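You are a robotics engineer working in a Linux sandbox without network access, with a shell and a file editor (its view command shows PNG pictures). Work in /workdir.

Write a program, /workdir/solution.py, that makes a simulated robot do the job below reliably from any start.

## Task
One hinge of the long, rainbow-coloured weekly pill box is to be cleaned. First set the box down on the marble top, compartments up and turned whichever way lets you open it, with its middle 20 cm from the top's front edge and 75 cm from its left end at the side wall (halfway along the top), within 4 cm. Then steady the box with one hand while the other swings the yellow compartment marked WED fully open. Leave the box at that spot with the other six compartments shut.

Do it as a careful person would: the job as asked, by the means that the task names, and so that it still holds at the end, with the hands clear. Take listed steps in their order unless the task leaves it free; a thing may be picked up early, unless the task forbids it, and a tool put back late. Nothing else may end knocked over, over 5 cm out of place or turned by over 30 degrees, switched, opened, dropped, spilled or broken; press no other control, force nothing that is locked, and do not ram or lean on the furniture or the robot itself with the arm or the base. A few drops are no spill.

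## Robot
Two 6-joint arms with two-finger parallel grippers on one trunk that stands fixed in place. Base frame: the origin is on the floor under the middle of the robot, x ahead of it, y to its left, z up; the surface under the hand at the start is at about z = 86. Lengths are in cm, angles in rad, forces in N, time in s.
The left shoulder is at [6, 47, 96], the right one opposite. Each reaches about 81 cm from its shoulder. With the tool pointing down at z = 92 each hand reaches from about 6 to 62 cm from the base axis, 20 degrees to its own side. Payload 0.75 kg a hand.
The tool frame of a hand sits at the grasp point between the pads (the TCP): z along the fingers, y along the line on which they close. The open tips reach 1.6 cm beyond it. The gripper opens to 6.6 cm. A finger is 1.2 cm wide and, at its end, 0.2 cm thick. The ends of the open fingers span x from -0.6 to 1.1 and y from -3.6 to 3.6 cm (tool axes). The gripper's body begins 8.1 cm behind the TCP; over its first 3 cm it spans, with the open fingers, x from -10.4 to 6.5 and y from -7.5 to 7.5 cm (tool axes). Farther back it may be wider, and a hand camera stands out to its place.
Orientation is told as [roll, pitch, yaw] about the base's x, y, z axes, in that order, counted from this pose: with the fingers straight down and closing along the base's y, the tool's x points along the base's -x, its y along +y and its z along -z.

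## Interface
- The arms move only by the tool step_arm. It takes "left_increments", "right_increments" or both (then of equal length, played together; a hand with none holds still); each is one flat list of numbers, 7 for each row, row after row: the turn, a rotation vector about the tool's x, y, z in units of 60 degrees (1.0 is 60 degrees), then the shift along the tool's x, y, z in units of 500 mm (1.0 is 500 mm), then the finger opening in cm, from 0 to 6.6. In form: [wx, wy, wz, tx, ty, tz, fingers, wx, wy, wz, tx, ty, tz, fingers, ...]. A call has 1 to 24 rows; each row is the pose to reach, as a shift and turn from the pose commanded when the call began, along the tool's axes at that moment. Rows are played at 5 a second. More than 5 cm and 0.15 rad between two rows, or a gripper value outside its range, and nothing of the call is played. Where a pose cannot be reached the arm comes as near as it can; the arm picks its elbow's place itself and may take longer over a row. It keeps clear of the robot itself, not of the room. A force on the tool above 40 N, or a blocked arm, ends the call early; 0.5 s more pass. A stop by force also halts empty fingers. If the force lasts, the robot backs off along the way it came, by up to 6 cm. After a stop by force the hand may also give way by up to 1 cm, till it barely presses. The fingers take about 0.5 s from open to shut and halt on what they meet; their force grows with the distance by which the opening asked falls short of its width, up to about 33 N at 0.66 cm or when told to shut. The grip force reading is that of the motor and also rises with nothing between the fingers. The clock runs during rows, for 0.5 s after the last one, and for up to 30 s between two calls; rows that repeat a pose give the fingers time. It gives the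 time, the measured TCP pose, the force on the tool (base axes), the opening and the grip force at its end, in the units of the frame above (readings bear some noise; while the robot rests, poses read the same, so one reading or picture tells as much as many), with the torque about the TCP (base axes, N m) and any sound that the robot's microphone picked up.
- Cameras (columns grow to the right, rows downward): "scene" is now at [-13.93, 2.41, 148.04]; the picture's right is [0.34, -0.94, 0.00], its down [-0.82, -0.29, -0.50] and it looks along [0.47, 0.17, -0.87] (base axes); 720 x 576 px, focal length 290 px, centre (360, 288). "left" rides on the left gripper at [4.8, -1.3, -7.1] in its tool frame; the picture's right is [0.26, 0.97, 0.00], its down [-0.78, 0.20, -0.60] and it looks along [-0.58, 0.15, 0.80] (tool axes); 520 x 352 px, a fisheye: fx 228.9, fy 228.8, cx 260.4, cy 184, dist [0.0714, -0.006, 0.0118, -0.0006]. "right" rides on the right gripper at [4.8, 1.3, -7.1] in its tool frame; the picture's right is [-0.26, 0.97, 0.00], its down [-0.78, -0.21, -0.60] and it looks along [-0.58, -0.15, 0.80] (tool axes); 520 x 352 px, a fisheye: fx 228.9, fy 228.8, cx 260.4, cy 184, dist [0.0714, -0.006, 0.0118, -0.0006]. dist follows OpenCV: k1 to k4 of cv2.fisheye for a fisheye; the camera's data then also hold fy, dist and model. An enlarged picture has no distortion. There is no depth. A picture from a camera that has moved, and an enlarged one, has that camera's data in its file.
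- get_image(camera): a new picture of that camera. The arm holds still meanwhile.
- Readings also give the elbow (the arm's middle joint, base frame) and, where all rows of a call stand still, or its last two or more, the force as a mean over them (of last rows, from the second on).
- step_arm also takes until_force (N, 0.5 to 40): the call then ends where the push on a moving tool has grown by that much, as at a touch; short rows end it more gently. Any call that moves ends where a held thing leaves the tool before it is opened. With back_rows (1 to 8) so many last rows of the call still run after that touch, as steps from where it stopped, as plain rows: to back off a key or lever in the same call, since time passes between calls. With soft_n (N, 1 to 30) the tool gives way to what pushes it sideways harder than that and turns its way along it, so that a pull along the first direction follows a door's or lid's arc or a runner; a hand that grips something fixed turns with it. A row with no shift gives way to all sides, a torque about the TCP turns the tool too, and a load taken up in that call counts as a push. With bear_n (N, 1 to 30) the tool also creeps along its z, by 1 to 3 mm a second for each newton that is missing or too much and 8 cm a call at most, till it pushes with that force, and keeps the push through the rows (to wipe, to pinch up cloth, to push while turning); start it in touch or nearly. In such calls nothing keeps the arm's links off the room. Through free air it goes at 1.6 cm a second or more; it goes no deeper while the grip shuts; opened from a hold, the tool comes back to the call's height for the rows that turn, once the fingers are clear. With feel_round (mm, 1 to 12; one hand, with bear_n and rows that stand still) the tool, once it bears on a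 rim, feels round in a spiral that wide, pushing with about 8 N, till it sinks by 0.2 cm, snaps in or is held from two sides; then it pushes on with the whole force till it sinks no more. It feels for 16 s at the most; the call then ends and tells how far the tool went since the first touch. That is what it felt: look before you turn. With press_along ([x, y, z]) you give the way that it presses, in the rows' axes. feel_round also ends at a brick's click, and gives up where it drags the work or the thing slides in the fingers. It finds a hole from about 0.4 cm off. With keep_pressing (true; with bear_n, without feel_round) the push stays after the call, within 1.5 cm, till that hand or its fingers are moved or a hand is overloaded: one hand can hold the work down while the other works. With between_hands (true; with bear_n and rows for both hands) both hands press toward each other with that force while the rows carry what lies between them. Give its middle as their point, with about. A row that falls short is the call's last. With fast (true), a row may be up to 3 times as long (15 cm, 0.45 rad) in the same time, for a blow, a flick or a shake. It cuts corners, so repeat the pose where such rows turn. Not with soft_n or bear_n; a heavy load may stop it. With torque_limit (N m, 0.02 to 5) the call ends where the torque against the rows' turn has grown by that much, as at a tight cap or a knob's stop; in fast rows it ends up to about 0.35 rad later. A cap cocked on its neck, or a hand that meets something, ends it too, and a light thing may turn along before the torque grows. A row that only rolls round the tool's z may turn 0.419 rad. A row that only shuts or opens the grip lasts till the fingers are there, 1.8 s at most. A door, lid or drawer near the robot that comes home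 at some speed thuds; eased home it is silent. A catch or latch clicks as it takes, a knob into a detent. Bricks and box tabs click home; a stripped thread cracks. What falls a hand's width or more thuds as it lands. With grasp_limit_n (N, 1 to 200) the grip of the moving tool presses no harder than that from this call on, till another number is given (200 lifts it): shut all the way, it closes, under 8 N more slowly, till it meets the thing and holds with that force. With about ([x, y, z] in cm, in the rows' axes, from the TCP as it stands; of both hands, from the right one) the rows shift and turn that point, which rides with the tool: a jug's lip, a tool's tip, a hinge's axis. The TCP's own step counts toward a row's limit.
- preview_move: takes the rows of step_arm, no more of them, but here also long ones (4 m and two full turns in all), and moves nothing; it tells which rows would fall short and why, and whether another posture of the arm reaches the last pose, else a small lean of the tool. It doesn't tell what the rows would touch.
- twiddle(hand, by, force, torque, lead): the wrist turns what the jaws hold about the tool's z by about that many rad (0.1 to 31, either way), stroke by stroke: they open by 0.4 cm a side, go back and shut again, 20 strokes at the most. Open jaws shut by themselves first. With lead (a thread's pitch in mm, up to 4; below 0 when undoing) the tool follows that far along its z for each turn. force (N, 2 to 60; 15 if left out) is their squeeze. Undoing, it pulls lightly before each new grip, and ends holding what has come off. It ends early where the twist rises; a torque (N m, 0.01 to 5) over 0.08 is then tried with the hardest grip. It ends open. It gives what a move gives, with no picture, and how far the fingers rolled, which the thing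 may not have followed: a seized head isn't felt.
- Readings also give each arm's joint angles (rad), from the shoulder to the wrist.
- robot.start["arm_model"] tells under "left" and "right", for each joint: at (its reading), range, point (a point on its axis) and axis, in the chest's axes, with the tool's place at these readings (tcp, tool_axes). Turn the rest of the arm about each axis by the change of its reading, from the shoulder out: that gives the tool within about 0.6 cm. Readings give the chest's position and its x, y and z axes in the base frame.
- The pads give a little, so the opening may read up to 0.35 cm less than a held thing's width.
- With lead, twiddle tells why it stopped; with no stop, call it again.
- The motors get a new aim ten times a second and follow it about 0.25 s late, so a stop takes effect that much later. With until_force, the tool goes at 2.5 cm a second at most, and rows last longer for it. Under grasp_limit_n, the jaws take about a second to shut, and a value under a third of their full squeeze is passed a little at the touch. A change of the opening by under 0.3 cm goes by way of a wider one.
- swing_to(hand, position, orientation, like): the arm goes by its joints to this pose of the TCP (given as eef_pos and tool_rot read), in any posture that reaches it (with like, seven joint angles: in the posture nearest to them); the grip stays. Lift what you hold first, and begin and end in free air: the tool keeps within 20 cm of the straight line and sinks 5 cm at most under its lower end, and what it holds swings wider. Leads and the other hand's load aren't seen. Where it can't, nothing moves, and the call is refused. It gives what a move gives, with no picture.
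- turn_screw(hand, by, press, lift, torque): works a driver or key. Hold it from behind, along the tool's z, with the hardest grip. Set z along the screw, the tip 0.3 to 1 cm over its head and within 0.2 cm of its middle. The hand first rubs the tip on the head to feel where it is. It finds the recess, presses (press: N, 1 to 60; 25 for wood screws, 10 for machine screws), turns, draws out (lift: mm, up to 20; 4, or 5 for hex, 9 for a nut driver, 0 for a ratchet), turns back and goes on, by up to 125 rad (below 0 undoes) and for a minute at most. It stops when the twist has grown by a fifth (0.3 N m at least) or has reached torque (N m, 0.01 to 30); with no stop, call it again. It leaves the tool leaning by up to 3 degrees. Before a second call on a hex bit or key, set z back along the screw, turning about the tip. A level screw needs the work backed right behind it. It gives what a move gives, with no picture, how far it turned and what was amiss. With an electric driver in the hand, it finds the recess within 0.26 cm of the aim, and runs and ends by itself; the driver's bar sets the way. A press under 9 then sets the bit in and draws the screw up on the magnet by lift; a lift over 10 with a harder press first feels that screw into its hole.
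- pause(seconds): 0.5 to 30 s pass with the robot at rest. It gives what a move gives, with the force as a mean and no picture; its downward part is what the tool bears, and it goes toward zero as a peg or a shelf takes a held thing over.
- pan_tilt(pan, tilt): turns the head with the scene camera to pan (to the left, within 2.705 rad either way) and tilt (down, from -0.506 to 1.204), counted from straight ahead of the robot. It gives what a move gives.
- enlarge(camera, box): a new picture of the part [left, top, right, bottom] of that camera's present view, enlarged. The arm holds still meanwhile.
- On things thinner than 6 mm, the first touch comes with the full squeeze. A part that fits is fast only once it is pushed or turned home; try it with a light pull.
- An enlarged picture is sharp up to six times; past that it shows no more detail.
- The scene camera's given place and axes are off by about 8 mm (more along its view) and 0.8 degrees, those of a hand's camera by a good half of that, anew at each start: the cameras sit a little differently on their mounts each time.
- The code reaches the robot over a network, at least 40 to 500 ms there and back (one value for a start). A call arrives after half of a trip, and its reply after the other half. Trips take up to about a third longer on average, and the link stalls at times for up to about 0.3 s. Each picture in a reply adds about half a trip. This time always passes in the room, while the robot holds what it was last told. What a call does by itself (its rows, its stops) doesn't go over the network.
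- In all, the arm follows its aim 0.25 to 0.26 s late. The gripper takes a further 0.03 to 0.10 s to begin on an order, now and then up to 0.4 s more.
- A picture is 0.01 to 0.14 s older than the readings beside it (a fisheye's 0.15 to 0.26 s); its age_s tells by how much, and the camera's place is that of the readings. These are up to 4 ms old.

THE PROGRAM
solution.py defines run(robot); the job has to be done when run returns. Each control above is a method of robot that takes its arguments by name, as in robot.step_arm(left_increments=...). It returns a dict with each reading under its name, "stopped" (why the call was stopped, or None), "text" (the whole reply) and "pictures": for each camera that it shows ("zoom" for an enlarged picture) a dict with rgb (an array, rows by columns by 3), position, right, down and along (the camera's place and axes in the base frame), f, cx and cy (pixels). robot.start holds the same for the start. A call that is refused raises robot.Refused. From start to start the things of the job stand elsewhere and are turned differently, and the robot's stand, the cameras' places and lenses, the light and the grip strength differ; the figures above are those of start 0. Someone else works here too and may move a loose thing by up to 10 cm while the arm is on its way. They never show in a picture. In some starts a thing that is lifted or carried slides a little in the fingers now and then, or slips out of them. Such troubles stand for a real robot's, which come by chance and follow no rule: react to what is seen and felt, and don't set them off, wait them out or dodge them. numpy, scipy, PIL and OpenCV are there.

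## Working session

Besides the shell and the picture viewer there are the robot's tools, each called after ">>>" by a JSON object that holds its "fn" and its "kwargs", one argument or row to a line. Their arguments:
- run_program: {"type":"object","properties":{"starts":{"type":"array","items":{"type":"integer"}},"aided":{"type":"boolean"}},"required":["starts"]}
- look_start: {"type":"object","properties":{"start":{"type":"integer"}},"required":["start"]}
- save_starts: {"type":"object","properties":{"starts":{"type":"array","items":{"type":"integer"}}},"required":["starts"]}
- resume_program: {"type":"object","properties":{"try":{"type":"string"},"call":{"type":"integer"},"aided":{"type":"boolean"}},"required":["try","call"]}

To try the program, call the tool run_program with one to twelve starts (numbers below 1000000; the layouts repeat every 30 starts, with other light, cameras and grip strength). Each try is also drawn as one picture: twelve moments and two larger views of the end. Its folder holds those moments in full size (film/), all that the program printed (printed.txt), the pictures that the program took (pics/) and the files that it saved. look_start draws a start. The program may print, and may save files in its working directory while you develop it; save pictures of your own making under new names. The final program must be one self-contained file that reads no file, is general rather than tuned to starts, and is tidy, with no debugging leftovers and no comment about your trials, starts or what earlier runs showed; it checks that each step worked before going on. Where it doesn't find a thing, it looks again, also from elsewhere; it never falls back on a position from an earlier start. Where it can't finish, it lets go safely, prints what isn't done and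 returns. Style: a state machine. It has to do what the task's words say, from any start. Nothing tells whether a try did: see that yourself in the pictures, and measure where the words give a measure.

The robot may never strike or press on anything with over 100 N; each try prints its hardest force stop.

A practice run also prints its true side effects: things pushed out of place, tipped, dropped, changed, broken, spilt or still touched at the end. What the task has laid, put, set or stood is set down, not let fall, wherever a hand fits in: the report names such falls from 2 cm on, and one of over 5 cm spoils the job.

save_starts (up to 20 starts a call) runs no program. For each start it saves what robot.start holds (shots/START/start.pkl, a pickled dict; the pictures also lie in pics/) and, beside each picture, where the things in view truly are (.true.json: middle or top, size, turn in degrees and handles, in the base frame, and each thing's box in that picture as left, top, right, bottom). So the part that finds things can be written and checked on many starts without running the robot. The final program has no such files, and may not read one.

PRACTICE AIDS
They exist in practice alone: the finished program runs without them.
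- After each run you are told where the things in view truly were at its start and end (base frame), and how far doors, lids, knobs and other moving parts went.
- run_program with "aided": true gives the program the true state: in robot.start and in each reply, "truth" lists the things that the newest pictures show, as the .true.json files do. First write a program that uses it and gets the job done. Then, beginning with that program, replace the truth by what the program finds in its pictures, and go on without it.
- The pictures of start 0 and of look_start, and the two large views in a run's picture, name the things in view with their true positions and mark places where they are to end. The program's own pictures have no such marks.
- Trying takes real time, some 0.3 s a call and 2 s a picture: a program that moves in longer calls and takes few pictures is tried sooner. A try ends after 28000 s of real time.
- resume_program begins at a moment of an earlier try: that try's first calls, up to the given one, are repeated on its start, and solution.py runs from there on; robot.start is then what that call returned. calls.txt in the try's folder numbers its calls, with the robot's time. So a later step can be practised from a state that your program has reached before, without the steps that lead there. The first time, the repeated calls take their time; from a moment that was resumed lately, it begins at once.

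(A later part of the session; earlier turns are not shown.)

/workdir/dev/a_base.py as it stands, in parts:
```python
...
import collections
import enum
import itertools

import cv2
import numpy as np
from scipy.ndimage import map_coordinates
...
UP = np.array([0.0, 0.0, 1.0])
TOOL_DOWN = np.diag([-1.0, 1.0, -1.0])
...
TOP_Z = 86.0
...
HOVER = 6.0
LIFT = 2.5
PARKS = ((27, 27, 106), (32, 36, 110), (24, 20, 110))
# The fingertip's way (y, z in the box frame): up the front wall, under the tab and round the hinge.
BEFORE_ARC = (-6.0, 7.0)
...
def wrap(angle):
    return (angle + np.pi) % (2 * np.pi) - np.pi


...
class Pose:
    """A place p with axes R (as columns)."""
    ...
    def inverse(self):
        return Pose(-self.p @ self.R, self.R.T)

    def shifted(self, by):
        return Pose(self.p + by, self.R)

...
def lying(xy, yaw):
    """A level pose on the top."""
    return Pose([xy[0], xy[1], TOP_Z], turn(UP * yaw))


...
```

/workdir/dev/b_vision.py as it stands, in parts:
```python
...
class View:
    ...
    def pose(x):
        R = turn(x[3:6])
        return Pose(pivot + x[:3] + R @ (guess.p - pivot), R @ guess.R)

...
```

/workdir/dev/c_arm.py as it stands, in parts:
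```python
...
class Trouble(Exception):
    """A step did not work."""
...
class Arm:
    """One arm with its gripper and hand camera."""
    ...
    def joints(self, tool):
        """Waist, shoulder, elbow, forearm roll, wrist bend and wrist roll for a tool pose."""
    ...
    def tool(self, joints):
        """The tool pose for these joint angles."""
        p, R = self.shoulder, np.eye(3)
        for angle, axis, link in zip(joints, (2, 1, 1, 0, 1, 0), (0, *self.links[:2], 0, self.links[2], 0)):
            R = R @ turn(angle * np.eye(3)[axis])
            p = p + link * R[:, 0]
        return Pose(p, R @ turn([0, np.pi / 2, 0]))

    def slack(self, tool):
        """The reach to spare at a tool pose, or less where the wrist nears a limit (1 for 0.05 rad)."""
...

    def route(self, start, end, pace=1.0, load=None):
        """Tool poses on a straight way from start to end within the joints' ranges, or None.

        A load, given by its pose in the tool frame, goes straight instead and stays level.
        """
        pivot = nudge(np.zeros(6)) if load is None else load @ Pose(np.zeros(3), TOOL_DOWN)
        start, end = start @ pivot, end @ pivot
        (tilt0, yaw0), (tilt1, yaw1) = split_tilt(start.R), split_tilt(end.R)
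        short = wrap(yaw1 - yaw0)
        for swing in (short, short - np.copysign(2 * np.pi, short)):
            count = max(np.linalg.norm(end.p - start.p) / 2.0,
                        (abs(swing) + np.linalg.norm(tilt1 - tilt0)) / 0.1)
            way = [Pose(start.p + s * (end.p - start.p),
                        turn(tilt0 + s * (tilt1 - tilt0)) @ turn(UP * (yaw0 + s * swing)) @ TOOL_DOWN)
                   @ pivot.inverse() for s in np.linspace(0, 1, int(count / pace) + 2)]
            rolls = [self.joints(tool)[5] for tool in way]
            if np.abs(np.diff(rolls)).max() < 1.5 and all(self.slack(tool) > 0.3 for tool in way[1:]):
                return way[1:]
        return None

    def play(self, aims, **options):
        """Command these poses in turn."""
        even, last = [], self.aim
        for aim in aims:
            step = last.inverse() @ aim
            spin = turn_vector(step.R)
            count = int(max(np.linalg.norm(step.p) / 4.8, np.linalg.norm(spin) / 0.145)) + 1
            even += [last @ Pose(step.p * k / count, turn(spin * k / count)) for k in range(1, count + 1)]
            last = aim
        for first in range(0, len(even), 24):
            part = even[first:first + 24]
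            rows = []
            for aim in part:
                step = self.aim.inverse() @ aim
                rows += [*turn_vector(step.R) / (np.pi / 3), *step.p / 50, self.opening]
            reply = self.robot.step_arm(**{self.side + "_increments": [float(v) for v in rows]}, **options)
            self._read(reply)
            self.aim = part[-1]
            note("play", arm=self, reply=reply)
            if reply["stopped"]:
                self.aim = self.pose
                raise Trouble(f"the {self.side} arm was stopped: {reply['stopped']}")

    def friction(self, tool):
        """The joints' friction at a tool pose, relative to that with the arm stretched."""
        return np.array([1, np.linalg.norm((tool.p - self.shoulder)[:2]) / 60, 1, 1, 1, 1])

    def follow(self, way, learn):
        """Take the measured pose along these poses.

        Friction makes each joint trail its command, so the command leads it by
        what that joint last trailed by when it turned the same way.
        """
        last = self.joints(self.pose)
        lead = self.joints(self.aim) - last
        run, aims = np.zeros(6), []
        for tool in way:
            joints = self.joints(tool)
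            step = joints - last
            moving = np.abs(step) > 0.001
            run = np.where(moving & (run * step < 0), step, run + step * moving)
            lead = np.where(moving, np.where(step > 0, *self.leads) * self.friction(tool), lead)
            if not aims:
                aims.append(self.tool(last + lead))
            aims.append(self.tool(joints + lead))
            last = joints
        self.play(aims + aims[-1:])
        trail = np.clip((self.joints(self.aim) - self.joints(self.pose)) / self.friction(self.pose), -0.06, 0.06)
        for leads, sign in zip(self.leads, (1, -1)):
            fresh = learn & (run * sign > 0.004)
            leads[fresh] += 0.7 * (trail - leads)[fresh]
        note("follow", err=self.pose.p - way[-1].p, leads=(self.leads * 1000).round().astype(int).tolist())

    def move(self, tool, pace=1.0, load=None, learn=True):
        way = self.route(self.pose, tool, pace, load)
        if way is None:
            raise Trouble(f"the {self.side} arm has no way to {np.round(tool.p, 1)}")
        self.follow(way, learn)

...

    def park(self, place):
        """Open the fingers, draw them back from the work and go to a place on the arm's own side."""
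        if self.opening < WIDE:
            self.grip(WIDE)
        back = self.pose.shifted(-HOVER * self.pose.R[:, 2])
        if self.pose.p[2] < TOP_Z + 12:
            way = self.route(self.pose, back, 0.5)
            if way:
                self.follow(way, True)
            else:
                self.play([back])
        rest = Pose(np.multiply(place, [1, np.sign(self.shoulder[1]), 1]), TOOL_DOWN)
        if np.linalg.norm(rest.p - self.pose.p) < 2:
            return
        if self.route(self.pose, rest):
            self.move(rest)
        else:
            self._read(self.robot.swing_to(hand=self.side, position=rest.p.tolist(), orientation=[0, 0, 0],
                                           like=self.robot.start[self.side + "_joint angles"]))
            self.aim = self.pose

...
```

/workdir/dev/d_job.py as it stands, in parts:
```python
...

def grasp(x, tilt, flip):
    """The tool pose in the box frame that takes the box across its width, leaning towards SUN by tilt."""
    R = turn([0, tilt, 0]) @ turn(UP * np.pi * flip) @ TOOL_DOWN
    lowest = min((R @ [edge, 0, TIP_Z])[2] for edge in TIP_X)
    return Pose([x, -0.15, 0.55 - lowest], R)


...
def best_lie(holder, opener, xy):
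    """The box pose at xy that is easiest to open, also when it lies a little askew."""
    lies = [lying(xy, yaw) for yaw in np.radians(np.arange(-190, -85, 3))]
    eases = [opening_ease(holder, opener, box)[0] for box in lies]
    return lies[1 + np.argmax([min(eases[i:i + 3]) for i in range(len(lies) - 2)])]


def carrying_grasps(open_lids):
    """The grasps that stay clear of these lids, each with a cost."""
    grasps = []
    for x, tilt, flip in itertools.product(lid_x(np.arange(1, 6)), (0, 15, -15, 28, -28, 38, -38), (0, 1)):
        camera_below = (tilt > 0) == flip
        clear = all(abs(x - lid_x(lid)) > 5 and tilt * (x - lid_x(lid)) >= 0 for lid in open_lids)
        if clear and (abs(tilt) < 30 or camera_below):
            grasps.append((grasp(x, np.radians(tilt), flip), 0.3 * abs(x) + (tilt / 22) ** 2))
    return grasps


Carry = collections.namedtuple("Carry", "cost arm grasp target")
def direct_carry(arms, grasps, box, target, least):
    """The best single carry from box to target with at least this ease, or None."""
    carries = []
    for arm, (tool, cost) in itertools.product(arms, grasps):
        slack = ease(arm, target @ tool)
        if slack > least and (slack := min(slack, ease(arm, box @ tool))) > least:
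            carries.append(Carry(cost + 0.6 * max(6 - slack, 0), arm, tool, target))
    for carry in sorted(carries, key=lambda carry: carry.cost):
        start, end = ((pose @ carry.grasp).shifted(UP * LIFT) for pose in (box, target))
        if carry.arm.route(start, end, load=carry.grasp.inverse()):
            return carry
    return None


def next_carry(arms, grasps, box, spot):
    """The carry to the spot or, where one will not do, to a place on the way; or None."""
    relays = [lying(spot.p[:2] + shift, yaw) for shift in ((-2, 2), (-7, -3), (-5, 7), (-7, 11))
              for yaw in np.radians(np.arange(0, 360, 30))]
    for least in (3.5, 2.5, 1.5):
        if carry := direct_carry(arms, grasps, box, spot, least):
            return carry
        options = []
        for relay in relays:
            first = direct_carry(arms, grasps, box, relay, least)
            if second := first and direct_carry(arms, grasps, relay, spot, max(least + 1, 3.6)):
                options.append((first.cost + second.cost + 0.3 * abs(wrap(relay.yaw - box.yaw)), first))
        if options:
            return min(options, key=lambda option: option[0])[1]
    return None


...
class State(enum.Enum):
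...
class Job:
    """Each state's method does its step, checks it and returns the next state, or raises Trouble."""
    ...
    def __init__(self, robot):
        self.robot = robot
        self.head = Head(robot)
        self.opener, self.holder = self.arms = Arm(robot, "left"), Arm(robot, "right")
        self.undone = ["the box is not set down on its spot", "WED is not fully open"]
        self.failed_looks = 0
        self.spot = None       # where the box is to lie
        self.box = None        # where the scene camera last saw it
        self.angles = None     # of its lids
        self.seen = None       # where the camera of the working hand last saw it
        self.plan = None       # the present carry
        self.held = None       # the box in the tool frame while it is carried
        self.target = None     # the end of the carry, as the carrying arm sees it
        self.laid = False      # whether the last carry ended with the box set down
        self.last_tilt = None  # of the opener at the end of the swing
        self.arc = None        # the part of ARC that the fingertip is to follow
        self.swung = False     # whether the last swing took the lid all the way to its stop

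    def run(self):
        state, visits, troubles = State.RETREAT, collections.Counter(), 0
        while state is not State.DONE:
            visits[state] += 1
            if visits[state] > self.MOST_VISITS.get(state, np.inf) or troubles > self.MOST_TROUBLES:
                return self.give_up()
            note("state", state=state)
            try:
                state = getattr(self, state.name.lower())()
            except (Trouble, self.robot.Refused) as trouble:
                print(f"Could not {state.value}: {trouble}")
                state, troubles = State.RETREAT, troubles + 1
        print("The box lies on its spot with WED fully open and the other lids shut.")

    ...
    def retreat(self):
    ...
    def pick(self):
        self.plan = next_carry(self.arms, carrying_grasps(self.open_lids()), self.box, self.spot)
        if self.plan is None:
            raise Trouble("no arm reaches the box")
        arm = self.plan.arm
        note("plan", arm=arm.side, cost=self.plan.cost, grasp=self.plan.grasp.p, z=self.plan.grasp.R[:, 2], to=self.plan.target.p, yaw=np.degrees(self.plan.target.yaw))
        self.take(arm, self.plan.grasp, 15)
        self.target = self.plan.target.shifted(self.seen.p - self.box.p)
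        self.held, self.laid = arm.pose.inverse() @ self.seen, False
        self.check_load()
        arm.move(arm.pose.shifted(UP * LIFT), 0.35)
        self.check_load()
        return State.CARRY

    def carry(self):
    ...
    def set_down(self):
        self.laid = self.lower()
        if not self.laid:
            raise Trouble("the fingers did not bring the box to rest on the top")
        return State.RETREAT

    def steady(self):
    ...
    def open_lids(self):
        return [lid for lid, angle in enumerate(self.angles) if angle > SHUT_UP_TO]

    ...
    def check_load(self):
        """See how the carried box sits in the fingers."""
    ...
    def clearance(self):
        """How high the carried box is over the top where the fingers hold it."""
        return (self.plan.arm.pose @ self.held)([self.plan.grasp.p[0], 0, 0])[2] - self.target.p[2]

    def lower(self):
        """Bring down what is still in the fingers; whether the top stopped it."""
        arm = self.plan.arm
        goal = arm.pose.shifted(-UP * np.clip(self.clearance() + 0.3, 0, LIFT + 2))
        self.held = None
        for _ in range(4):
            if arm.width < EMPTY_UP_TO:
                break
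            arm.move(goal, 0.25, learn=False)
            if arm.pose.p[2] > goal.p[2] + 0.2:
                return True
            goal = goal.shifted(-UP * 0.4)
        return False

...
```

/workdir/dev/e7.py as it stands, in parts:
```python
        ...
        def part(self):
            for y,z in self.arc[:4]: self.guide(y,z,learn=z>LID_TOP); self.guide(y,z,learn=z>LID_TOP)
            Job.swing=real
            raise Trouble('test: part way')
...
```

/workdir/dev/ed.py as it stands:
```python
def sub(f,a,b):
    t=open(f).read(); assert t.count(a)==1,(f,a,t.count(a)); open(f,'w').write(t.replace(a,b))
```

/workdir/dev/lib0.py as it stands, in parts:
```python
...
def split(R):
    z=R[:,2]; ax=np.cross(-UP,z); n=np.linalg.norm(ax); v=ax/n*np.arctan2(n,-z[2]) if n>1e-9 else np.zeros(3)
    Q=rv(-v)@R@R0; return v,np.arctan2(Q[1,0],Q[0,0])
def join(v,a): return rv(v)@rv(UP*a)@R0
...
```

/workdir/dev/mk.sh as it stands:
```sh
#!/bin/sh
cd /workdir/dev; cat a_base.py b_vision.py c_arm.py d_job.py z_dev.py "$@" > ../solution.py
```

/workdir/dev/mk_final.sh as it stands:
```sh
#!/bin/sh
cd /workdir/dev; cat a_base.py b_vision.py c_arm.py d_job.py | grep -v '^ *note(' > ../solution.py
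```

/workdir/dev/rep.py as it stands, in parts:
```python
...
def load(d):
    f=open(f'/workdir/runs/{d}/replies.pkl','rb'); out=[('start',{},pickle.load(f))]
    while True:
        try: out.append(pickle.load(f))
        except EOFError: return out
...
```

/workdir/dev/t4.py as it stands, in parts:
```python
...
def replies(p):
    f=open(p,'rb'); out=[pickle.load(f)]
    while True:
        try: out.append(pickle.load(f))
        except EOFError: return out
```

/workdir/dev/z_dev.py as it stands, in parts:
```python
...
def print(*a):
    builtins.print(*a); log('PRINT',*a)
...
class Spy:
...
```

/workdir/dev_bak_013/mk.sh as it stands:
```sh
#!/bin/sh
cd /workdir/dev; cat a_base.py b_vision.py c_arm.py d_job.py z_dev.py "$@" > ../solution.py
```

```bash
cd /workdir; cat > dev/t21.py <<'E'
import glob,re
for p in sorted(glob.glob('/workdir/runs/01[2-9]*/log.txt')+glob.glob('/workdir/runs/023*/log.txt')):
    t=open(p).read(); out=[]
    for m in re.finditer(r'STATE PICK\n(.*?)STATE SET_DOWN\n(.*?)STATE RETREAT\n(.*?)\n',t,re.S):
        a,b,c=m.groups()
        plan=re.findall(r'plan arm=(\w+) cost=\S+ grasp=\[(.*?)\] z=\[(.*?)\]',a)
        if not plan: continue
        plan=plan[-1]
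        zs=[float(x.split()[2]) for x in re.findall(r'play \w+ t=\S+ p \[(.*?)\] F \d+ w 4\.',a)]
        dn=[(float(x.split()[2]),int(F)) for x,F in re.findall(r'play \w+ t=\S+ p \[(.*?)\] F (\d+)',b)]
        er=[float(x.split()[2]) for x in re.findall(r'err=\[(.*?)\]',b)]
        op=re.findall(r'p \[(.*?)\] F (\d+)',c)
        out.append('%s x%s t%s grip z %.2f down %s err %s open %s'%(plan[0][0],plan[1].split()[0],plan[2].split()[0],zs[0] if zs else 0,dn,er,op and (op[0][0].split()[2],op[0][1])))
    for o in out: print(p.split('/')[-2][:3]+p.split('/')[-2][9:],o)
E
python dev/t21.py | cut -c1-150 | tail -45
```

```text
0120 l x0. t-0.26 grip z 88.28 down [(88.29, 18)] err [0.33] open ('88.27', '11')
0120 r x0. t-0.47 grip z 87.77 down [(88.12, 10)] err [0.85] open ('88.14', '2')
01215 r x-2.6 t0. grip z 88.03 down [(88.24, 8)] err [0.48] open ('88.03', '5')
0131 l x0. t-0.26 grip z 88.62 down [(88.33, 8)] err [0.01] open ('88.08', '15')
0131 r x0. t-0.47 grip z 88.68 down [(88.63, 5)] err [0.27] open ('88.58', '5')
0132 r x2.6 t-0.47 grip z 88.81 down [(89.01, 6)] err [0.34] open ('88.95', '5')
0133 r x5.2 t-0.47 grip z 87.06 down [(87.2, 18)] err [1.14] open ('87.22', '19')
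0134 l x0. t-0.26 grip z 88.84 down [(89.25, 18)] err [0.66] open ('88.72', '4')
0134 r x0. t-0.26 grip z 87.82 down [(87.77, 9)] err [0.3] open ('87.55', '8')
0135 l x0. t0. grip z 88.01 down [(87.99, 18)] err [0.34] open ('87.63', '9')
0135 r x2.6 t-0.26 grip z 88.73 down [(88.59, 5)] err [0.06] open ('88.45', '6')
0136 l x0. t-0.26 grip z 88.21 down [(88.22, 18)] err [0.49] open ('87.81', '6')
0137 l x0. t0.26 grip z 88.14 down [(88.23, 7)] err [0.4] open ('88.16', '5')
0137 r x0. t0. grip z 88.14 down [(88.01, 19)] err [0.27] open ('87.94', '23')
0138 l x0. t-0.26 grip z 87.85 down [(87.96, 10)] err [0.42] open ('87.71', '12')
0139 r x0. t0. grip z 88.48 down [(87.75, 18)] err [0.36] open ('87.78', '16')
01410 r x0. t-0.26 grip z 88.57 down [(88.82, 8)] err [0.39] open ('88.59', '7')
01411 l x0. t0.26 grip z 88.17 down [(88.16, 15)] err [0.29] open ('87.84', '9')
01411 r x0. t0. grip z 87.94 down [(87.96, 9)] err [0.38] open ('87.96', '4')
01412 r x0. t-0.47 grip z 88.48 down [(88.38, 7), (88.41, 13)] err [0.15, 0.58] open ('88.13', '10')
01413 l x0. t0.26 grip z 87.94 down [(88.08, 11)] err [0.53] open ('87.9', '14')
01413 r x0. t0. grip z 87.82 down [(87.77, 10)] err [0.3] open ('87.77', '4')
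01414 r x0. t-0.47 grip z 88.95 down [(88.92, 7)] err [0.24] open ('88.92', '3')
01416 r x2.6 t-0.26 grip z 88.65 down [(89.47, 14)] err [0.52] open ('89.47', '4')
01417 l x0. t0. grip z 87.96 down [(88.04, 11)] err [0.45] open ('87.87', '7')
01417 r x0. t-0.26 grip z 87.86 down [(87.92, 9)] err [0.36] open ('87.93', '2')
01418 r x2.6 t-0.47 grip z 87.82 down [(88.21, 11)] err [0.6] open ('87.68', '6')
01419 l x0. t0.26 grip z 88.33 down [(88.8, 15)] err [0.72] open ('88.8', '6')
01419 r x0. t-0.26 grip z 88.36 down [(88.32, 12)] err [0.36] open ('88.34', '5')
01510 r x0. t-0.26 grip z 88.60 down [(88.95, 9)] err [0.43] open ('88.76', '8')
01510 r x0. t0. grip z 88.39 down [(87.55, 17)] err [0.35] open ('87.55', '14')
01512 r x0. t-0.47 grip z 88.55 down [(88.48, 6)] err [0.22] open ('88.46', '5')
01512 r x2.6 t0. grip z 88.21 down [(88.19, 9)] err [0.25] open ('87.9', '5')
01514 r x0. t-0.47 grip z 89.03 down [(89.17, 6)] err [0.39] open ('89.17', '5')
01710 r x0. t-0.26 grip z 88.49 down [(88.58, 8)] err [0.35] open ('88.48', '6')
01714 r x0. t-0.47 grip z 89.04 down [(89.1, 6)] err [0.33] open ('88.97', '5')
01811 r x0. t-0.26 grip z 88.30 down [(87.86, 10)] err [0.39] open ('87.84', '1')
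01815 r x-2.6 t0. grip z 87.57 down [(88.36, 21)] err [0.35] open ('88.01', '5')
01815 r x0. t0. grip z 87.79 down [(87.83, 11)] err [0.36] open ('87.55', '20')
01819 l x0. t0.26 grip z 88.30 down [(88.46, 16)] err [0.55] open ('88.46', '11')
01819 r x0. t-0.26 grip z 88.31 down [(88.3, 15)] err [0.33] open ('88.32', '5')
0232133 r x5.2 t-0.47 grip z 87.18 down [(87.23, 18)] err [1.18] open ('87.22', '7')
0232347 l x0. t0.26 grip z 88.14 down [(88.91, 14)] err [0.29] open ('88.9', '10')
0232347 r x0. t0. grip z 88.37 down [(88.32, 12), (88.33, 16)] err [0.12, 0.53] open ('87.97', '10')
0232563 l x0. t0.26 grip z 88.09 down [(88.05, 15)] err [0.33] open ('87.87', '8')
```

```bash
cd /workdir/dev; mkdir -p ../dev_bak_v2; cp a_base.py b_vision.py c_arm.py d_job.py ../dev_bak_v2/; cat > e20.py <<'E'
from ed import sub
A,C,D='a_base.py','c_arm.py','d_job.py'
sub(A,"import enum\nimport itertools\n","import enum\nimport functools\nimport itertools\nimport re\n")
# routes keep a margin that the caller chooses
sub(C,'''    def route(self, start, end, pace=1.0, load=None):
        """Tool poses on a straight way from start to end within the joints' ranges, or None.
''','''    def route(self, start, end, pace=1.0, load=None, least=0.3):
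        """Tool poses on a straight way from start to end with at least that slack, or None.
''')
sub(C,"all(self.slack(tool) > 0.3 for tool in way[1:])","all(self.slack(tool) > least for tool in way[1:])")
# rows that fall short
sub(C,'''                raise Trouble(f"the {self.side} arm was stopped: {reply['stopped']}")
''','''                raise Trouble(f"the {self.side} arm was stopped: {reply['stopped']}")
            if short := re.search(r"out of reach.*?row (\\d+)", reply["text"]):
                self.aim = part[int(short[1]) - 1]
                raise Trouble(f"the {self.side} arm fell short")
''')
sub(C,'''        self.play(aims + aims[-1:])
''','''        self.play(aims + aims[-1:])
        if np.linalg.norm(self.pose.p - way[-1].p) > ASTRAY:
            self.aim = self.tool(self.joints(self.pose) + lead)
            raise Trouble(f"the {self.side} arm did not get to {np.round(way[-1].p, 1)}")
''')
sub(A,"LIFT = 2.5\n","LIFT = 2.5\nASTRAY = 2.5\n")
sub(C,'''    def park(self, place):
''','''    def draw_back(self):
        """Draw the fingers back from the work, and towards the shoulder if the arm is stretched."""
        inward = (self.shoulder - self.pose.p) / np.linalg.norm(self.shoulder - self.pose.p)
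        backs = [self.pose.shifted(by * inward - HOVER * self.pose.R[:, 2]) for by in (0, 1, 2, 3)]
        back = next((back for back in backs if self.slack(back) > 1.5), backs[-1])
        if way := self.route(self.pose, back, 0.5):
            self.follow(way, True)
        else:
            self.play([back])

    def park(self, place):
''')
sub(C,'''        back = self.pose.shifted(-HOVER * self.pose.R[:, 2])
        if self.pose.p[2] < TOP_Z + 12:
            way = self.route(self.pose, back, 0.5)
            if way:
                self.follow(way, True)
            else:
                self.play([back])
''','''        if self.pose.p[2] < TOP_Z + 12:
            self.draw_back()
''')
# planning
sub(D,"def grasp(x, tilt, flip):","@functools.lru_cache(None)\ndef grasp(x, tilt, flip):")
sub(D,'''def carrying_grasps(open_lids):
    """The grasps that stay clear of these lids, each with a cost."""''','''def carrying_grasps(open_lids, failures):
    """The grasps that stay clear of these lids, each with a cost that grows with its failures."""''')
sub(D,'''            grasps.append((grasp(x, np.radians(tilt), flip), 0.3 * abs(x) + (tilt / 22) ** 2))
''','''            tool = grasp(x, np.radians(tilt), flip)
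            grasps.append((tool, 0.3 * abs(x) + (tilt / 22) ** 2 + failures[tool]))
''')
sub(D,'''            carries.append(Carry(cost + 0.6 * max(6 - slack, 0), arm, tool, target))
''','''            roll = abs(arm.joints(target @ tool)[5] - arm.joints(box @ tool)[5])
            carries.append(Carry(cost + 0.6 * max(6 - slack, 0) + 0.3 * roll, arm, tool, target))
''')
sub(D,"carry.arm.route(start, end, load=carry.grasp.inverse())","carry.arm.route(start, end, load=carry.grasp.inverse(), least=least - 0.7)")
sub(D,"options.append((first.cost + second.cost + 0.3 * abs(wrap(relay.yaw - box.yaw)), first))","options.append((first.cost + second.cost, first))")
sub(D,'''        self.failed_looks = 0
''','''        self.failed_looks = 0
        self.failed_grasps = collections.Counter()
''')
sub(D,'''        self.plan = next_carry(self.arms, carrying_grasps(self.open_lids()), self.box, self.spot)
''','''        grasps = carrying_grasps(self.open_lids(), self.failed_grasps)
        self.plan = next_carry(self.arms, grasps, self.box, self.spot)
''')
sub(D,'''                state, troubles = State.RETREAT, troubles + 1
''','''                if state in (State.PICK, State.CARRY) and self.plan is not None:
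                    self.failed_grasps[self.plan.grasp] += 1
                state, troubles = State.RETREAT, troubles + 1
''')
sub(D,'''        self.check_load()
        arm.move(arm.pose.shifted(UP * LIFT), 0.35)
''','''        self.check_load()
        self.target = self.target.shifted(UP * self.clearance())
        arm.move(arm.pose.shifted(UP * LIFT), 0.35)
''')
sub(D,'''            if arm.pose.p[2] > goal.p[2] + 0.2:
                return True
''','''            if (pressing := arm.pose.p[2] - goal.p[2] - 0.2) > 0:
                arm.play([arm.aim.shifted(UP * pressing)])
                return True
''')
sub(D,'''"""Bring down what is still in the fingers; whether the top stopped it."""''','''"""Bring down what is still in the fingers and ease off; whether the top stopped it."""''')
E
python e20.py; grep -h "follow err" ../runs/01[2-9]*/log.txt | python -c "
import sys,re,numpy as np
e=np.array([np.linalg.norm(np.array(re.search(r'err=\[(.*?)\]',l)[1].split(),float)) for l in sys.stdin]); print(len(e),np.sort(e)[-8:].round(2))"
cat > t22.py <<'E'
import sys,time,pickle,glob,types,collections
src=sys.argv[1]
for f in('a_base.py','b_vision.py','c_arm.py','d_job.py'): exec(open(src+'/'+f).read())
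def note(*a,**k): pass
start=pickle.load(open('/workdir/runs/023_start2563/replies.pkl','rb'))
robot=types.SimpleNamespace(start=start)
arms=Arm(robot,'left'),Arm(robot,'right')
rng=np.random.default_rng(0)
def grasps():
    try: return carrying_grasps([],collections.Counter())
    except TypeError: return carrying_grasps([])
for goal in ((42.5,-10),(42.5,-5),(47.5,-10)):
    spot=best_lie(arms[1],arms[0],goal); res=[]; T=[]
    for k in range(24):
        box=lying((goal[0]-rng.uniform(1,5.5),rng.uniform(0,10)),k*np.pi/12+rng.uniform(0,.26)); n=0; ms=[]; sw=[]
        while n<4:
            t=time.time(); c=next_carry(arms,grasps(),box,spot); T.append(time.time()-t)
            if c is None: n=9;break
            s,e=((p@c.grasp).shifted(UP*LIFT) for p in(box,c.target)); w=c.arm.route(s,e,load=c.grasp.inverse())
            ms.append(min(c.arm.slack(x) for x in w)); sw.append(abs(c.arm.joints(e)[5]-c.arm.joints(s)[5])); n+=1
            if c.target is spot: break
            box=lying(c.target.p[:2]+rng.normal(0,.4,2),c.target.yaw+rng.normal(0,.04))
        res.append((n,min(ms+[99]),max(sw+[0])))
    r=np.array(res); print(goal,'carries',collections.Counter(r[:,0].astype(int).tolist()),'least slack',np.sort(r[:,1])[:6].round(1),'most roll',np.sort(r[:,2])[-4:].round(1),'plan s %.1f'%max(T),flush=True)
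E
(python t22.py /workdir/dev_bak_v2 > /tmp/old.txt &) ; python t22.py /workdir/dev > /tmp/new.txt; sleep 5; echo old; cat /tmp/old.txt; echo new; cat /tmp/new.txt
```

```text
1204 [1.15 1.16 1.16 1.25 1.25 1.26 1.45 2.2 ]
old
(42.5, -10) carries Counter({2: 15, 1: 9}) least slack [1.1 4.  4.3 4.3 4.7 4.8] most roll [2.  2.1 2.9 3.7] plan s 6.9
(42.5, -5) carries Counter({2: 15, 1: 9}) least slack [2.6 3.9 5.1 5.5 5.5 5.6] most roll [3.1 3.2 3.3 3.8] plan s 6.0
(47.5, -10) carries Counter({2: 16, 1: 8}) least slack [4.4 4.4 4.4 4.4 4.5 5. ] most roll [2.2 2.2 2.2 2.3] plan s 4.5
new
(42.5, -10) carries Counter({2: 15, 1: 9}) least slack [4.2 4.2 4.2 4.2 4.2 4.2] most roll [2.6 2.7 2.9 2.9] plan s 7.3
(42.5, -5) carries Counter({2: 15, 1: 9}) least slack [3.9 4.3 5.1 5.2 5.5 5.5] most roll [2.7 2.8 3.  3.1] plan s 6.7
(47.5, -10) carries Counter({2: 16, 1: 8}) least slack [3.3 4.4 4.4 4.4 4.4 4.4] most roll [2.  2.1 2.2 2.7] plan s 4.2
```

```bash
cd /workdir/dev; grep -B2 "follow err" ../runs/01[2-9]*/log.txt | python -c "
import sys,re,numpy as np
L=sys.stdin.read().split('\n')
for i,l in enumerate(L):
    m=re.search(r'follow err=\[(.*?)\]',l)
    if m and np.linalg.norm(np.array(m[1].split(),float))>1.4: print('\n'.join(x[:170] for x in L[i-2:i+1]))"
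cat > e21.py <<'E'
from ed import sub
C,D='c_arm.py','d_job.py'
sub(C,"        if np.linalg.norm(self.pose.p - way[-1].p) > ASTRAY:","        if learn and np.linalg.norm(self.pose.p - way[-1].p) > ASTRAY:")
sub(D,'''                if state in (State.PICK, State.CARRY) and self.plan is not None:
                    self.failed_grasps[self.plan.grasp] += 1
''','')
sub(D,'''        self.failed_grasps = collections.Counter()
''','''        self.tries = collections.Counter()  # of each grasp since the box was last set down
''')
sub(D,'''        grasps = carrying_grasps(self.open_lids(), self.failed_grasps)
        self.plan = next_carry(self.arms, grasps, self.box, self.spot)
        if self.plan is None:
            raise Trouble("no arm reaches the box")
''','''        self.plan = next_carry(self.arms, carrying_grasps(self.open_lids(), self.tries), self.box, self.spot)
        if self.plan is None:
            raise Trouble("no arm reaches the box")
        self.tries[self.plan.grasp] += 1
''')
sub(D,'''            raise Trouble("the fingers did not bring the box to rest on the top")
''','''            raise Trouble("the fingers did not bring the box to rest on the top")
        self.tries.clear()
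''')
sub(D,'''def carrying_grasps(open_lids, failures):
    """The grasps that stay clear of these lids, each with a cost that grows with its failures."""''','''def carrying_grasps(open_lids, tries):
    """The grasps that stay clear of these lids, each with a cost that grows with its failed tries."""''')
sub(D,"+ failures[tool]))","+ 0.6 * tries[tool]))")
E
python e21.py; sh mk.sh; python -c "import ast;ast.parse(open('../solution.py').read())"
```

```text
../runs/013_start6/log.txt-STATE RETREAT
../runs/013_start6/log.txt-  [22] play left t=40.1 p [43.66  8.28 90.06] F 26 w 0.0 0.1 slack 10.3 b 0.96 dj 0.00  
../runs/013_start6/log.txt:  [22] follow err=[ 0.29 -0.26  2.17] leads=[[4, 7, 9, 5, 6, 4], [-3, -28, -4, -2, -8, -8]]
../runs/013_start6/log.txt-  [53] held p=[0.12 0.04 0.13] turn=[ 0.22  0.44 -0.1 ] clear=-0.06
../runs/013_start6/log.txt-  [54] play right t=115.3 p [40.17  1.9  89.73] F 10 w 4.38 15.6 slack 5.1 b 1.14 dj -0.00  
../runs/013_start6/log.txt:  [54] follow err=[-0.15 -0.1  -1.44] leads=[[1, 2, 10, 0, 0, 2], [-5, -37, -9, -11, -14, -7]]
```

>>> {"fn": "run_program", "kwargs": {
  "starts": [2563,2133,2347]
}}

```text
start 2563: the program ran to its end; ended at 168 s after 91 calls; force stops 0; side effects: none; picture: runs/024_start2563/film.png
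truly, at the start (base frame, cm): pill box middle [40.4, 2.3, 87.1], turned -12.0 degrees; marble top top [58.5, -10.0, 86.0], turned -90.0 degrees; flip middle [37.8, 2.8, 88.4], turned to -0.0 degrees (shut 0.0, open 125.0); flip middle [32.8, 3.9, 88.4], turned to -0.0 degrees (shut 0.0, open 125.0); flip middle [35.3, 3.3, 88.4], turned to -0.0 degrees (shut 0.0, open 125.0); flip middle [40.4, 2.2, 88.4], turned to -0.0 degrees (shut 0.0, open 125.0); flip middle [42.9, 1.7, 88.4], turned to -0.0 degrees (shut 0.0, open 125.0); flip middle [45.5, 1.1, 88.4], turned to -0.0 degrees (shut 0.0, open 125.0); flip middle [48.0, 0.5, 88.4], turned to -0.0 degrees (shut 0.0, open 125.0); squeegee middle [62.0, 10.0, 87.2], turned -90.0 degrees; sponge middle [57.0, -32.0, 87.6]; top left drawer middle [47.6, 42.5, 69.3], slid to -0.0 (shut 0.0, open 42.0); microfibre cloth middle [66.1, 45.9, 86.3]; plastic cup middle [59.0, -45.0, 91.0], turned -90.0 degrees
truly, at the end (base frame, cm): pill box middle [42.2, -10.3, 87.1], turned -162.0 degrees; marble top top [58.5, -10.0, 86.0], turned -90.0 degrees; flip middle [45.7, -12.8, 90.1], turned to 125.0 degrees (shut 0.0, open 125.0); flip middle [34.7, -12.6, 88.4], turned to -0.0 degrees (shut 0.0, open 125.0); flip middle [37.2, -11.8, 88.4], turned to -0.0 degrees (shut 0.0, open 125.0); flip middle [39.7, -11.0, 88.4], turned to -0.0 degrees (shut 0.0, open 125.0); flip middle [42.1, -10.2, 88.4], turned to -0.0 degrees (shut 0.0, open 125.0); flip middle [47.1, -8.6, 88.4], turned to -0.0 degrees (shut 0.0, open 125.0); flip middle [49.5, -7.8, 88.4], turned to -0.0 degrees (shut 0.0, open 125.0); sponge middle [57.0, -32.0, 87.6]; plastic cup middle [59.0, -45.0, 91.0], turned -90.0 degrees; top left drawer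 middle [47.6, 42.5, 69.3], slid to -0.0 (shut 0.0, open 42.0)
truly, parts that move: flip turns from 0 (shut) to 125 (open) degrees: -0 at the start, -0 to -0 on the way, -0 at the end; flip turns from 0 (shut) to 125 (open) degrees: -0 at the start, -0 to -0 on the way, -0 at the end; flip turns from 0 (shut) to 125 (open) degrees: -0 at the start, -0 to -0 on the way, -0 at the end; flip turns from 0 (shut) to 125 (open) degrees: -0 at the start, -0 to -0 on the way, -0 at the end; flip turns from 0 (shut) to 125 (open) degrees: -0 at the start, -0 to -0 on the way, -0 at the end; flip turns from 0 (shut) to 125 (open) degrees: -0 at the start, -0 to -0 on the way, -0 at the end; flip turns from 0 (shut) to 125 (open) degrees: -0 at the start, -0 to -0 on the way, -0 at the end; top left drawer slides from 0 (shut) to 420 (open) mm: -0 at the start, -0 to -0 on the way, -0 at the end
The box lies on its spot with WED fully open and the other lids shut.

start 2133: the program ran to its end; ended at 143 s after 72 calls; force stops 0; side effects: none; picture: runs/024_start2133/film.png
truly, at the start (base frame, cm): pill box middle [38.5, 7.8, 87.1], turned -171.0 degrees; marble top top [58.5, -5.0, 86.0], turned -90.0 degrees; flip middle [41.0, 8.3, 88.4], turned to -0.0 degrees (shut 0.0, open 125.0); flip middle [38.5, 7.9, 88.4], turned to -0.0 degrees (shut 0.0, open 125.0); flip middle [35.9, 7.5, 88.4], turned to -0.0 degrees (shut 0.0, open 125.0); flip middle [43.6, 8.8, 88.4], turned to -0.0 degrees (shut 0.0, open 125.0); flip middle [33.4, 7.0, 88.4], turned to -0.0 degrees (shut 0.0, open 125.0); flip middle [30.8, 6.6, 88.4], turned to -0.0 degrees (shut 0.0, open 125.0); flip middle [46.2, 9.2, 88.4], turned to -0.0 degrees (shut 0.0,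 open 125.0); squeegee middle [62.0, 15.0, 87.2], turned -90.0 degrees; sponge middle [57.0, -27.0, 87.6]; plastic cup middle [59.0, -40.0, 91.0], turned -90.0 degrees; toothbrush middle [74.5, -6.0, 86.8], turned -87.0 degrees; bud vase middle [73.0, -25.0, 93.5], turned -90.0 degrees; top left drawer middle [47.6, 47.5, 69.3], slid to -0.0 (shut 0.0, open 42.0)
truly, at the end (base frame, cm): pill box middle [41.8, -4.8, 87.1], turned -165.0 degrees; marble top top [58.5, -5.0, 86.0], turned -90.0 degrees; flip middle [45.2, -7.5, 90.1], turned to 125.0 degrees (shut 0.0, open 125.0); flip middle [34.2, -6.7, 88.4], turned to -0.0 degrees (shut 0.0, open 125.0); flip middle [36.7, -6.1, 88.4], turned to -0.0 degrees (shut 0.0, open 125.0); flip middle [39.3, -5.4, 88.4], turned to -0.0 degrees (shut 0.0, open 125.0); flip middle [41.8, -4.7, 88.4], turned to -0.0 degrees (shut 0.0, open 125.0); sponge middle [57.0, -27.0, 87.6]; flip middle [46.8, -3.4, 88.4], turned to -0.0 degrees (shut 0.0, open 125.0); flip middle [49.3, -2.7, 88.4], turned to -0.0 degrees (shut 0.0, open 125.0); plastic cup middle [59.0, -40.0, 91.0], turned -90.0 degrees; squeegee middle [62.0, 15.0, 87.2], turned -90.0 degrees
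truly, parts that move: flip turns from 0 (shut) to 125 (open) degrees: -0 at the start, -0 to -0 on the way, -0 at the end; flip turns from 0 (shut) to 125 (open) degrees: -0 at the start, -0 to -0 on the way, -0 at the end; flip turns from 0 (shut) to 125 (open) degrees: -0 at the start, -0 to -0 on the way, -0 at the end; flip turns from 0 (shut) to 125 (open) degrees: -0 at the start, -0 to -0 on the way, -0 at the end; flip turns from 0 (shut) to 125 (open) degrees: -0 at the start, -0 to -0 on the way, -0 at the end; flip turns from 0 (shut) to 125 (open) degrees: -0 at the start, -0 to -0 on the way, -0 at the end; flip turns from 0 (shut) to 125 (open) degrees: -0 at the start, -0 to -0 on the way, -0 at the end; top left drawer slides from 0 (shut) to 420 (open) mm: -0 at the start, -0 to -0 on the way, -0 at the end
The box lies on its spot with WED fully open and the other lids shut.

start 2347: the program ran to its end; ended at 173 s after 95 calls; force stops 0; side effects: none; picture: runs/024_start2347/film.png
truly, at the start (base frame, cm): pill box middle [37.5, 8.6, 87.1], turned -50.0 degrees; marble top top [58.5, -10.0, 86.0], turned -90.0 degrees; flip middle [35.8, 10.5, 88.4], turned to -0.0 degrees (shut 0.0, open 125.0); flip middle [32.4, 14.5, 88.4], turned to -0.0 degrees (shut 0.0, open 125.0); flip middle [40.7, 4.5, 88.4], turned to -0.0 degrees (shut 0.0, open 125.0); flip middle [42.4, 2.5, 88.4], turned to -0.0 degrees (shut 0.0, open 125.0); flip middle [39.1, 6.5, 88.4], turned to -0.0 degrees (shut 0.0, open 125.0); flip middle [34.1, 12.5, 88.4], turned to -0.0 degrees (shut 0.0, open 125.0); flip middle [37.4, 8.5, 88.4], turned to -0.0 degrees (shut 0.0, open 125.0); sponge middle [57.0, -32.0, 87.6]
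truly, at the end (base frame, cm): pill box middle [41.9, -9.7, 87.1], turned -159.0 degrees; marble top top [58.5, -10.0, 86.0], turned -90.0 degrees; flip middle [45.5, -12.0, 90.1], turned to 124.9 degrees (shut 0.0, open 125.0); flip middle [34.6, -12.5, 88.4], turned to -0.0 degrees (shut 0.0, open 125.0); flip middle [37.0, -11.5, 88.4], turned to -0.0 degrees (shut 0.0, open 125.0); flip middle [39.4, -10.6, 88.4], turned to -0.0 degrees (shut 0.0, open 125.0); flip middle [41.8, -9.6, 88.4], turned to -0.0 degrees (shut 0.0, open 125.0); flip middle [46.7, -7.7, 88.4], turned to -0.0 degrees (shut 0.0, open 125.0); flip middle [49.1, -6.8, 88.4], turned to -0.0 degrees (shut 0.0, open 125.0); sponge middle [57.0, -32.0, 87.6]; plastic cup middle [59.0, -45.0, 91.0], turned -90.0 degrees; top left drawer middle [47.6, 42.5, 69.3], slid to -0.0 (shut 0.0, open 42.0)
truly, parts that move: flip turns from 0 (shut) to 125 (open) degrees: -0 at the start, -0 to -0 on the way, -0 at the end; flip turns from 0 (shut) to 125 (open) degrees: -0 at the start, -0 to -0 on the way, -0 at the end; flip turns from 0 (shut) to 125 (open) degrees: -0 at the start, -0 to -0 on the way, -0 at the end; flip turns from 0 (shut) to 125 (open) degrees: -0 at the start, -0 to -0 on the way, -0 at the end; flip turns from 0 (shut) to 125 (open) degrees: -0 at the start, -0 to -0 on the way, -0 at the end; flip turns from 0 (shut) to 125 (open) degrees: -0 at the start, -0 to -0 on the way, -0 at the end; flip turns from 0 (shut) to 125 (open) degrees: -0 at the start, -0 to -0 on the way, -0 at the end; top left drawer slides from 0 (shut) to 420 (open) mm: -0 at the start, -0 to -0 on the way, -0 at the end
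The box lies on its spot with WED fully open and the other lids shut.
```

```bash
cd /workdir/dev; python summ.py 024 | cut -c1-260; cat > h_short.py <<'E'

def run(robot):
    job=Job(Spy(robot)); job.retreat()
    try: job.holder.play([Pose((44,8,106),TOOL_DOWN)])
    except Trouble as t: print('HARNESS',t,job.holder.aim.p,job.holder.pose.p)
    job.opener.aim=job.opener.aim.shifted(np.array([2,1.5,3.0]))
    job.run()
E
sh mk.sh h_short.py
```

```text
start2133 PI CA SE ST HO SWI | minshare [0.78, 0.88] Fmax 23 minslack 4.1 fing ['1.0', '0.95'] spot ['42.29', '-5.65'] -169.0 last ('0.51', '126.5') tipx 0.25 rise y [(-2.24), (-2.1)] clear 2.36 dj 0.0
start2347 PI CA SE PI CA SE ST HO SWI | minshare [0.77, 0.81] Fmax 25 minslack 4.1 fing ['0.9', '0.98'] spot ['42.31', '-10.64'] -163.0 last ('0.56', '126.5') tipx 0.16 rise y [(-2.13), (-2.14), (-1.73)] clear 2.85 dj 0.0
start2563 PI CA SE PI CA SE ST HO SWI | minshare [0.83, 0.86] Fmax 25 minslack 4.4 fing ['1.0', '0.98'] spot ['42.11', '-11.39'] -163.0 last ('0.17', '126.5') tipx 0.14 rise y [(-2.15), (-1.97)] clear 2.45 dj 0.0
```

>>> {"fn": "run_program", "kwargs": {
  "starts": [2563],
  "aided": true
}}

```text
start 2563: the program ran to its end; ended at 539 s after 255 calls; force stops 0; side effects: none; picture: runs/025_start2563/film.png
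truly, at the start (base frame, cm): pill box middle [40.4, 2.3, 87.1], turned -12.0 degrees; marble top top [58.5, -10.0, 86.0], turned -90.0 degrees; flip middle [37.8, 2.8, 88.4], turned to -0.0 degrees (shut 0.0, open 125.0); flip middle [32.8, 3.9, 88.4], turned to -0.0 degrees (shut 0.0, open 125.0); flip middle [35.3, 3.3, 88.4], turned to -0.0 degrees (shut 0.0, open 125.0); flip middle [40.4, 2.2, 88.4], turned to -0.0 degrees (shut 0.0, open 125.0); flip middle [42.9, 1.7, 88.4], turned to -0.0 degrees (shut 0.0, open 125.0); flip middle [45.5, 1.1, 88.4], turned to -0.0 degrees (shut 0.0, open 125.0); flip middle [48.0, 0.5, 88.4], turned to -0.0 degrees (shut 0.0, open 125.0); squeegee middle [62.0, 10.0, 87.2], turned -90.0 degrees; sponge middle [57.0, -32.0, 87.6]; top left drawer middle [47.6, 42.5, 69.3], slid to -0.0 (shut 0.0, open 42.0); microfibre cloth middle [66.1, 45.9, 86.3]; plastic cup middle [59.0, -45.0, 91.0], turned -90.0 degrees
truly, at the end (base frame, cm): pill box middle [36.4, -3.7, 87.1], turned -32.0 degrees; marble top top [58.5, -10.0, 86.0], turned -90.0 degrees; flip middle [34.2, -2.4, 88.4], turned to -0.0 degrees (shut 0.0, open 125.0); flip middle [40.8, -6.6, 88.4], turned to -0.0 degrees (shut 0.0, open 125.0); flip middle [38.6, -5.2, 88.4], turned to -0.0 degrees (shut 0.0, open 125.0); flip middle [43.0, -7.9, 88.4], turned to -0.0 degrees (shut 0.0, open 125.0); flip middle [36.4, -3.8, 88.4], turned to -0.0 degrees (shut 0.0, open 125.0); flip middle [32.0, -1.0, 88.4], turned to -0.0 degrees (shut 0.0, open 125.0); flip middle [29.8, 0.4, 88.4], turned to -0.0 degrees (shut 0.0, open 125.0); sponge middle [57.0, -32.0, 87.6]; plastic cup middle [59.0, -45.0, 91.0], turned -90.0 degrees; top left drawer middle [47.6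, 42.5, 69.3], slid to -0.0 (shut 0.0, open 42.0)
truly, parts that move: flip turns from 0 (shut) to 125 (open) degrees: -0 at the start, -0 to -0 on the way, -0 at the end; flip turns from 0 (shut) to 125 (open) degrees: -0 at the start, -0 to -0 on the way, -0 at the end; flip turns from 0 (shut) to 125 (open) degrees: -0 at the start, -0 to -0 on the way, -0 at the end; flip turns from 0 (shut) to 125 (open) degrees: -0 at the start, -0 to -0 on the way, -0 at the end; flip turns from 0 (shut) to 125 (open) degrees: -0 at the start, -0 to -0 on the way, -0 at the end; flip turns from 0 (shut) to 125 (open) degrees: -0 at the start, -0 to -0 on the way, -0 at the end; flip turns from 0 (shut) to 125 (open) degrees: -0 at the start, -0 to -0 on the way, -0 at the end; top left drawer slides from 0 (shut) to 420 (open) mm: -0 at the start, -0 to -0 on the way, -0 at the end
HARNESS the right arm fell short [ 38.32  -3.74 106.09] [ 37.7   -5.04 106.41]
Could not pick the box up: the left arm did not get to [38.7  1.7 94.4]
Could not pick the box up: the fingers did not line up with the box
Could not pick the box up: the fingers did not line up with the box
Could not pick the box up: the fingers did not line up with the box
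Could not let go and clear the hands: the right arm did not get to [36.2 -4.4 96.6]
Could not pick the box up: the fingers did not line up with the box
Could not pick the box up: the fingers did not line up with the box
Could not pick the box up: the fingers did not line up with the box
Could not pick the box up: the fingers did not line up with the box
Could not pick the box up: the fingers did not line up with the box
Could not pick the box up: the fingers did not line up with the box
Could not pick the box up: the fingers did not get round the box
Could not pick the box up: the fingers did not get round the box
Could not pick the box up: the fingers did not line up with the box
Could not pick the box up: the fingers did not get round the box
Could not pick the box up: the fingers did not line up with the box
Not done: the box is not set down on its spot (8.6 cm off); WED is not fully open.
```

```bash
cd /workdir; sh dev/mk_final.sh; grep "follow\|PRINT\|STATE" runs/025_start2563/log.txt | cut -c1-150 | head -32
```

```text
  [2] follow err=[-0.09  0.07  0.03] leads=[[3, 8, 6, 8, 6, 8], [-2, -29, -6, -8, -8, -1]]
  [4] follow err=[ 0.09 -0.01  0.01] leads=[[3, 8, 7, 8, 6, 8], [-2, -33, -6, -8, -4, -2]]
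PRINT HARNESS the right arm fell short [ 38.32  -3.74 106.09] [ 37.7   -5.04 106.41]
STATE RETREAT
  [6] follow err=[-0.5  -1.11 -0.06] leads=[[3, 8, -24, 8, 6, 8], [12, 32, -6, -8, 3, 12]]
STATE SURVEY
STATE INSPECT
STATE PICK
PRINT Could not pick the box up: the left arm did not get to [38.7  1.7 94.4]
STATE RETREAT
  [17] follow err=[ 0.18  0.09 -0.47] leads=[[3, 8, 6, 8, 10, 4], [-5, -34, -10, -8, -8, -1]]
  [18] follow err=[-0.25  0.04 -0.22] leads=[[-5, 8, -5, 8, 17, -4], [-5, -21, -10, 8, -8, -1]]
STATE INSPECT
STATE PICK
  [22] follow err=[-0.01  0.07  0.08] leads=[[-5, 6, -5, 12, 8, -4], [-6, -21, -3, 8, -8, -1]]
  [24] follow err=[ 0.03 -0.7   0.51] leads=[[0, 6, 6, 12, 8, -4], [-6, -21, -3, 6, -2, 0]]
  [26] follow err=[-0.12 -0.03 -0.3 ] leads=[[1, 6, 2, 12, 12, -4], [-6, -21, -3, 6, -2, 0]]
  [28] follow err=[-0.06 -0.25  0.25] leads=[[2, 8, 5, 14, 12, -4], [-6, -21, -3, 6, 0, 0]]
  [29] follow err=[ 0.03  0.11 -0.06] leads=[[2, 8, 5, 14, 12, -4], [-6, -21, -3, 6, 0, 0]]
  [32] follow err=[-0.16  0.23 -1.06] leads=[[2, 8, 5, 14, 11, 2], [-6, -34, -8, 7, 0, 0]]
STATE CARRY
  [34] follow err=[-0.1 -0.  -0. ] leads=[[2, 9, 5, 14, 13, 4], [-5, -34, -10, 7, 0, 0]]
STATE SET_DOWN
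  [36] follow err=[-0.05 -0.23  0.34] leads=[[2, 9, 5, 14, 13, 4], [-5, -34, -10, 7, 0, 0]]
STATE RETREAT
  [39] follow err=[ 0.03 -0.02 -0.1 ] leads=[[2, 9, 5, 14, 11, 4], [-5, -37, -8, 7, 0, 0]]
  [40] follow err=[-0.12  0.2  -0.14] leads=[[-3, 9, -6, 14, 18, 4], [-5, -21, -8, 13, 0, 0]]
STATE INSPECT
STATE PICK
  [45] follow err=[-0.54 -1.22  0.12] leads=[[4, 44, -24, 8, 28, 8], [12, 32, -44, -8, 3, 2]]
  [47] follow err=[-0.59 -0.44 -0.53] leads=[[4, 55, -24, 10, 28, 8], [12, 32, -55, -8, 29, 2]]
  [49] follow err=[-0.83 -0.36 -0.75] leads=[[4, 59, -24, 10, 40, 8], [12, 32, -59, -8, 29, 2]]
```

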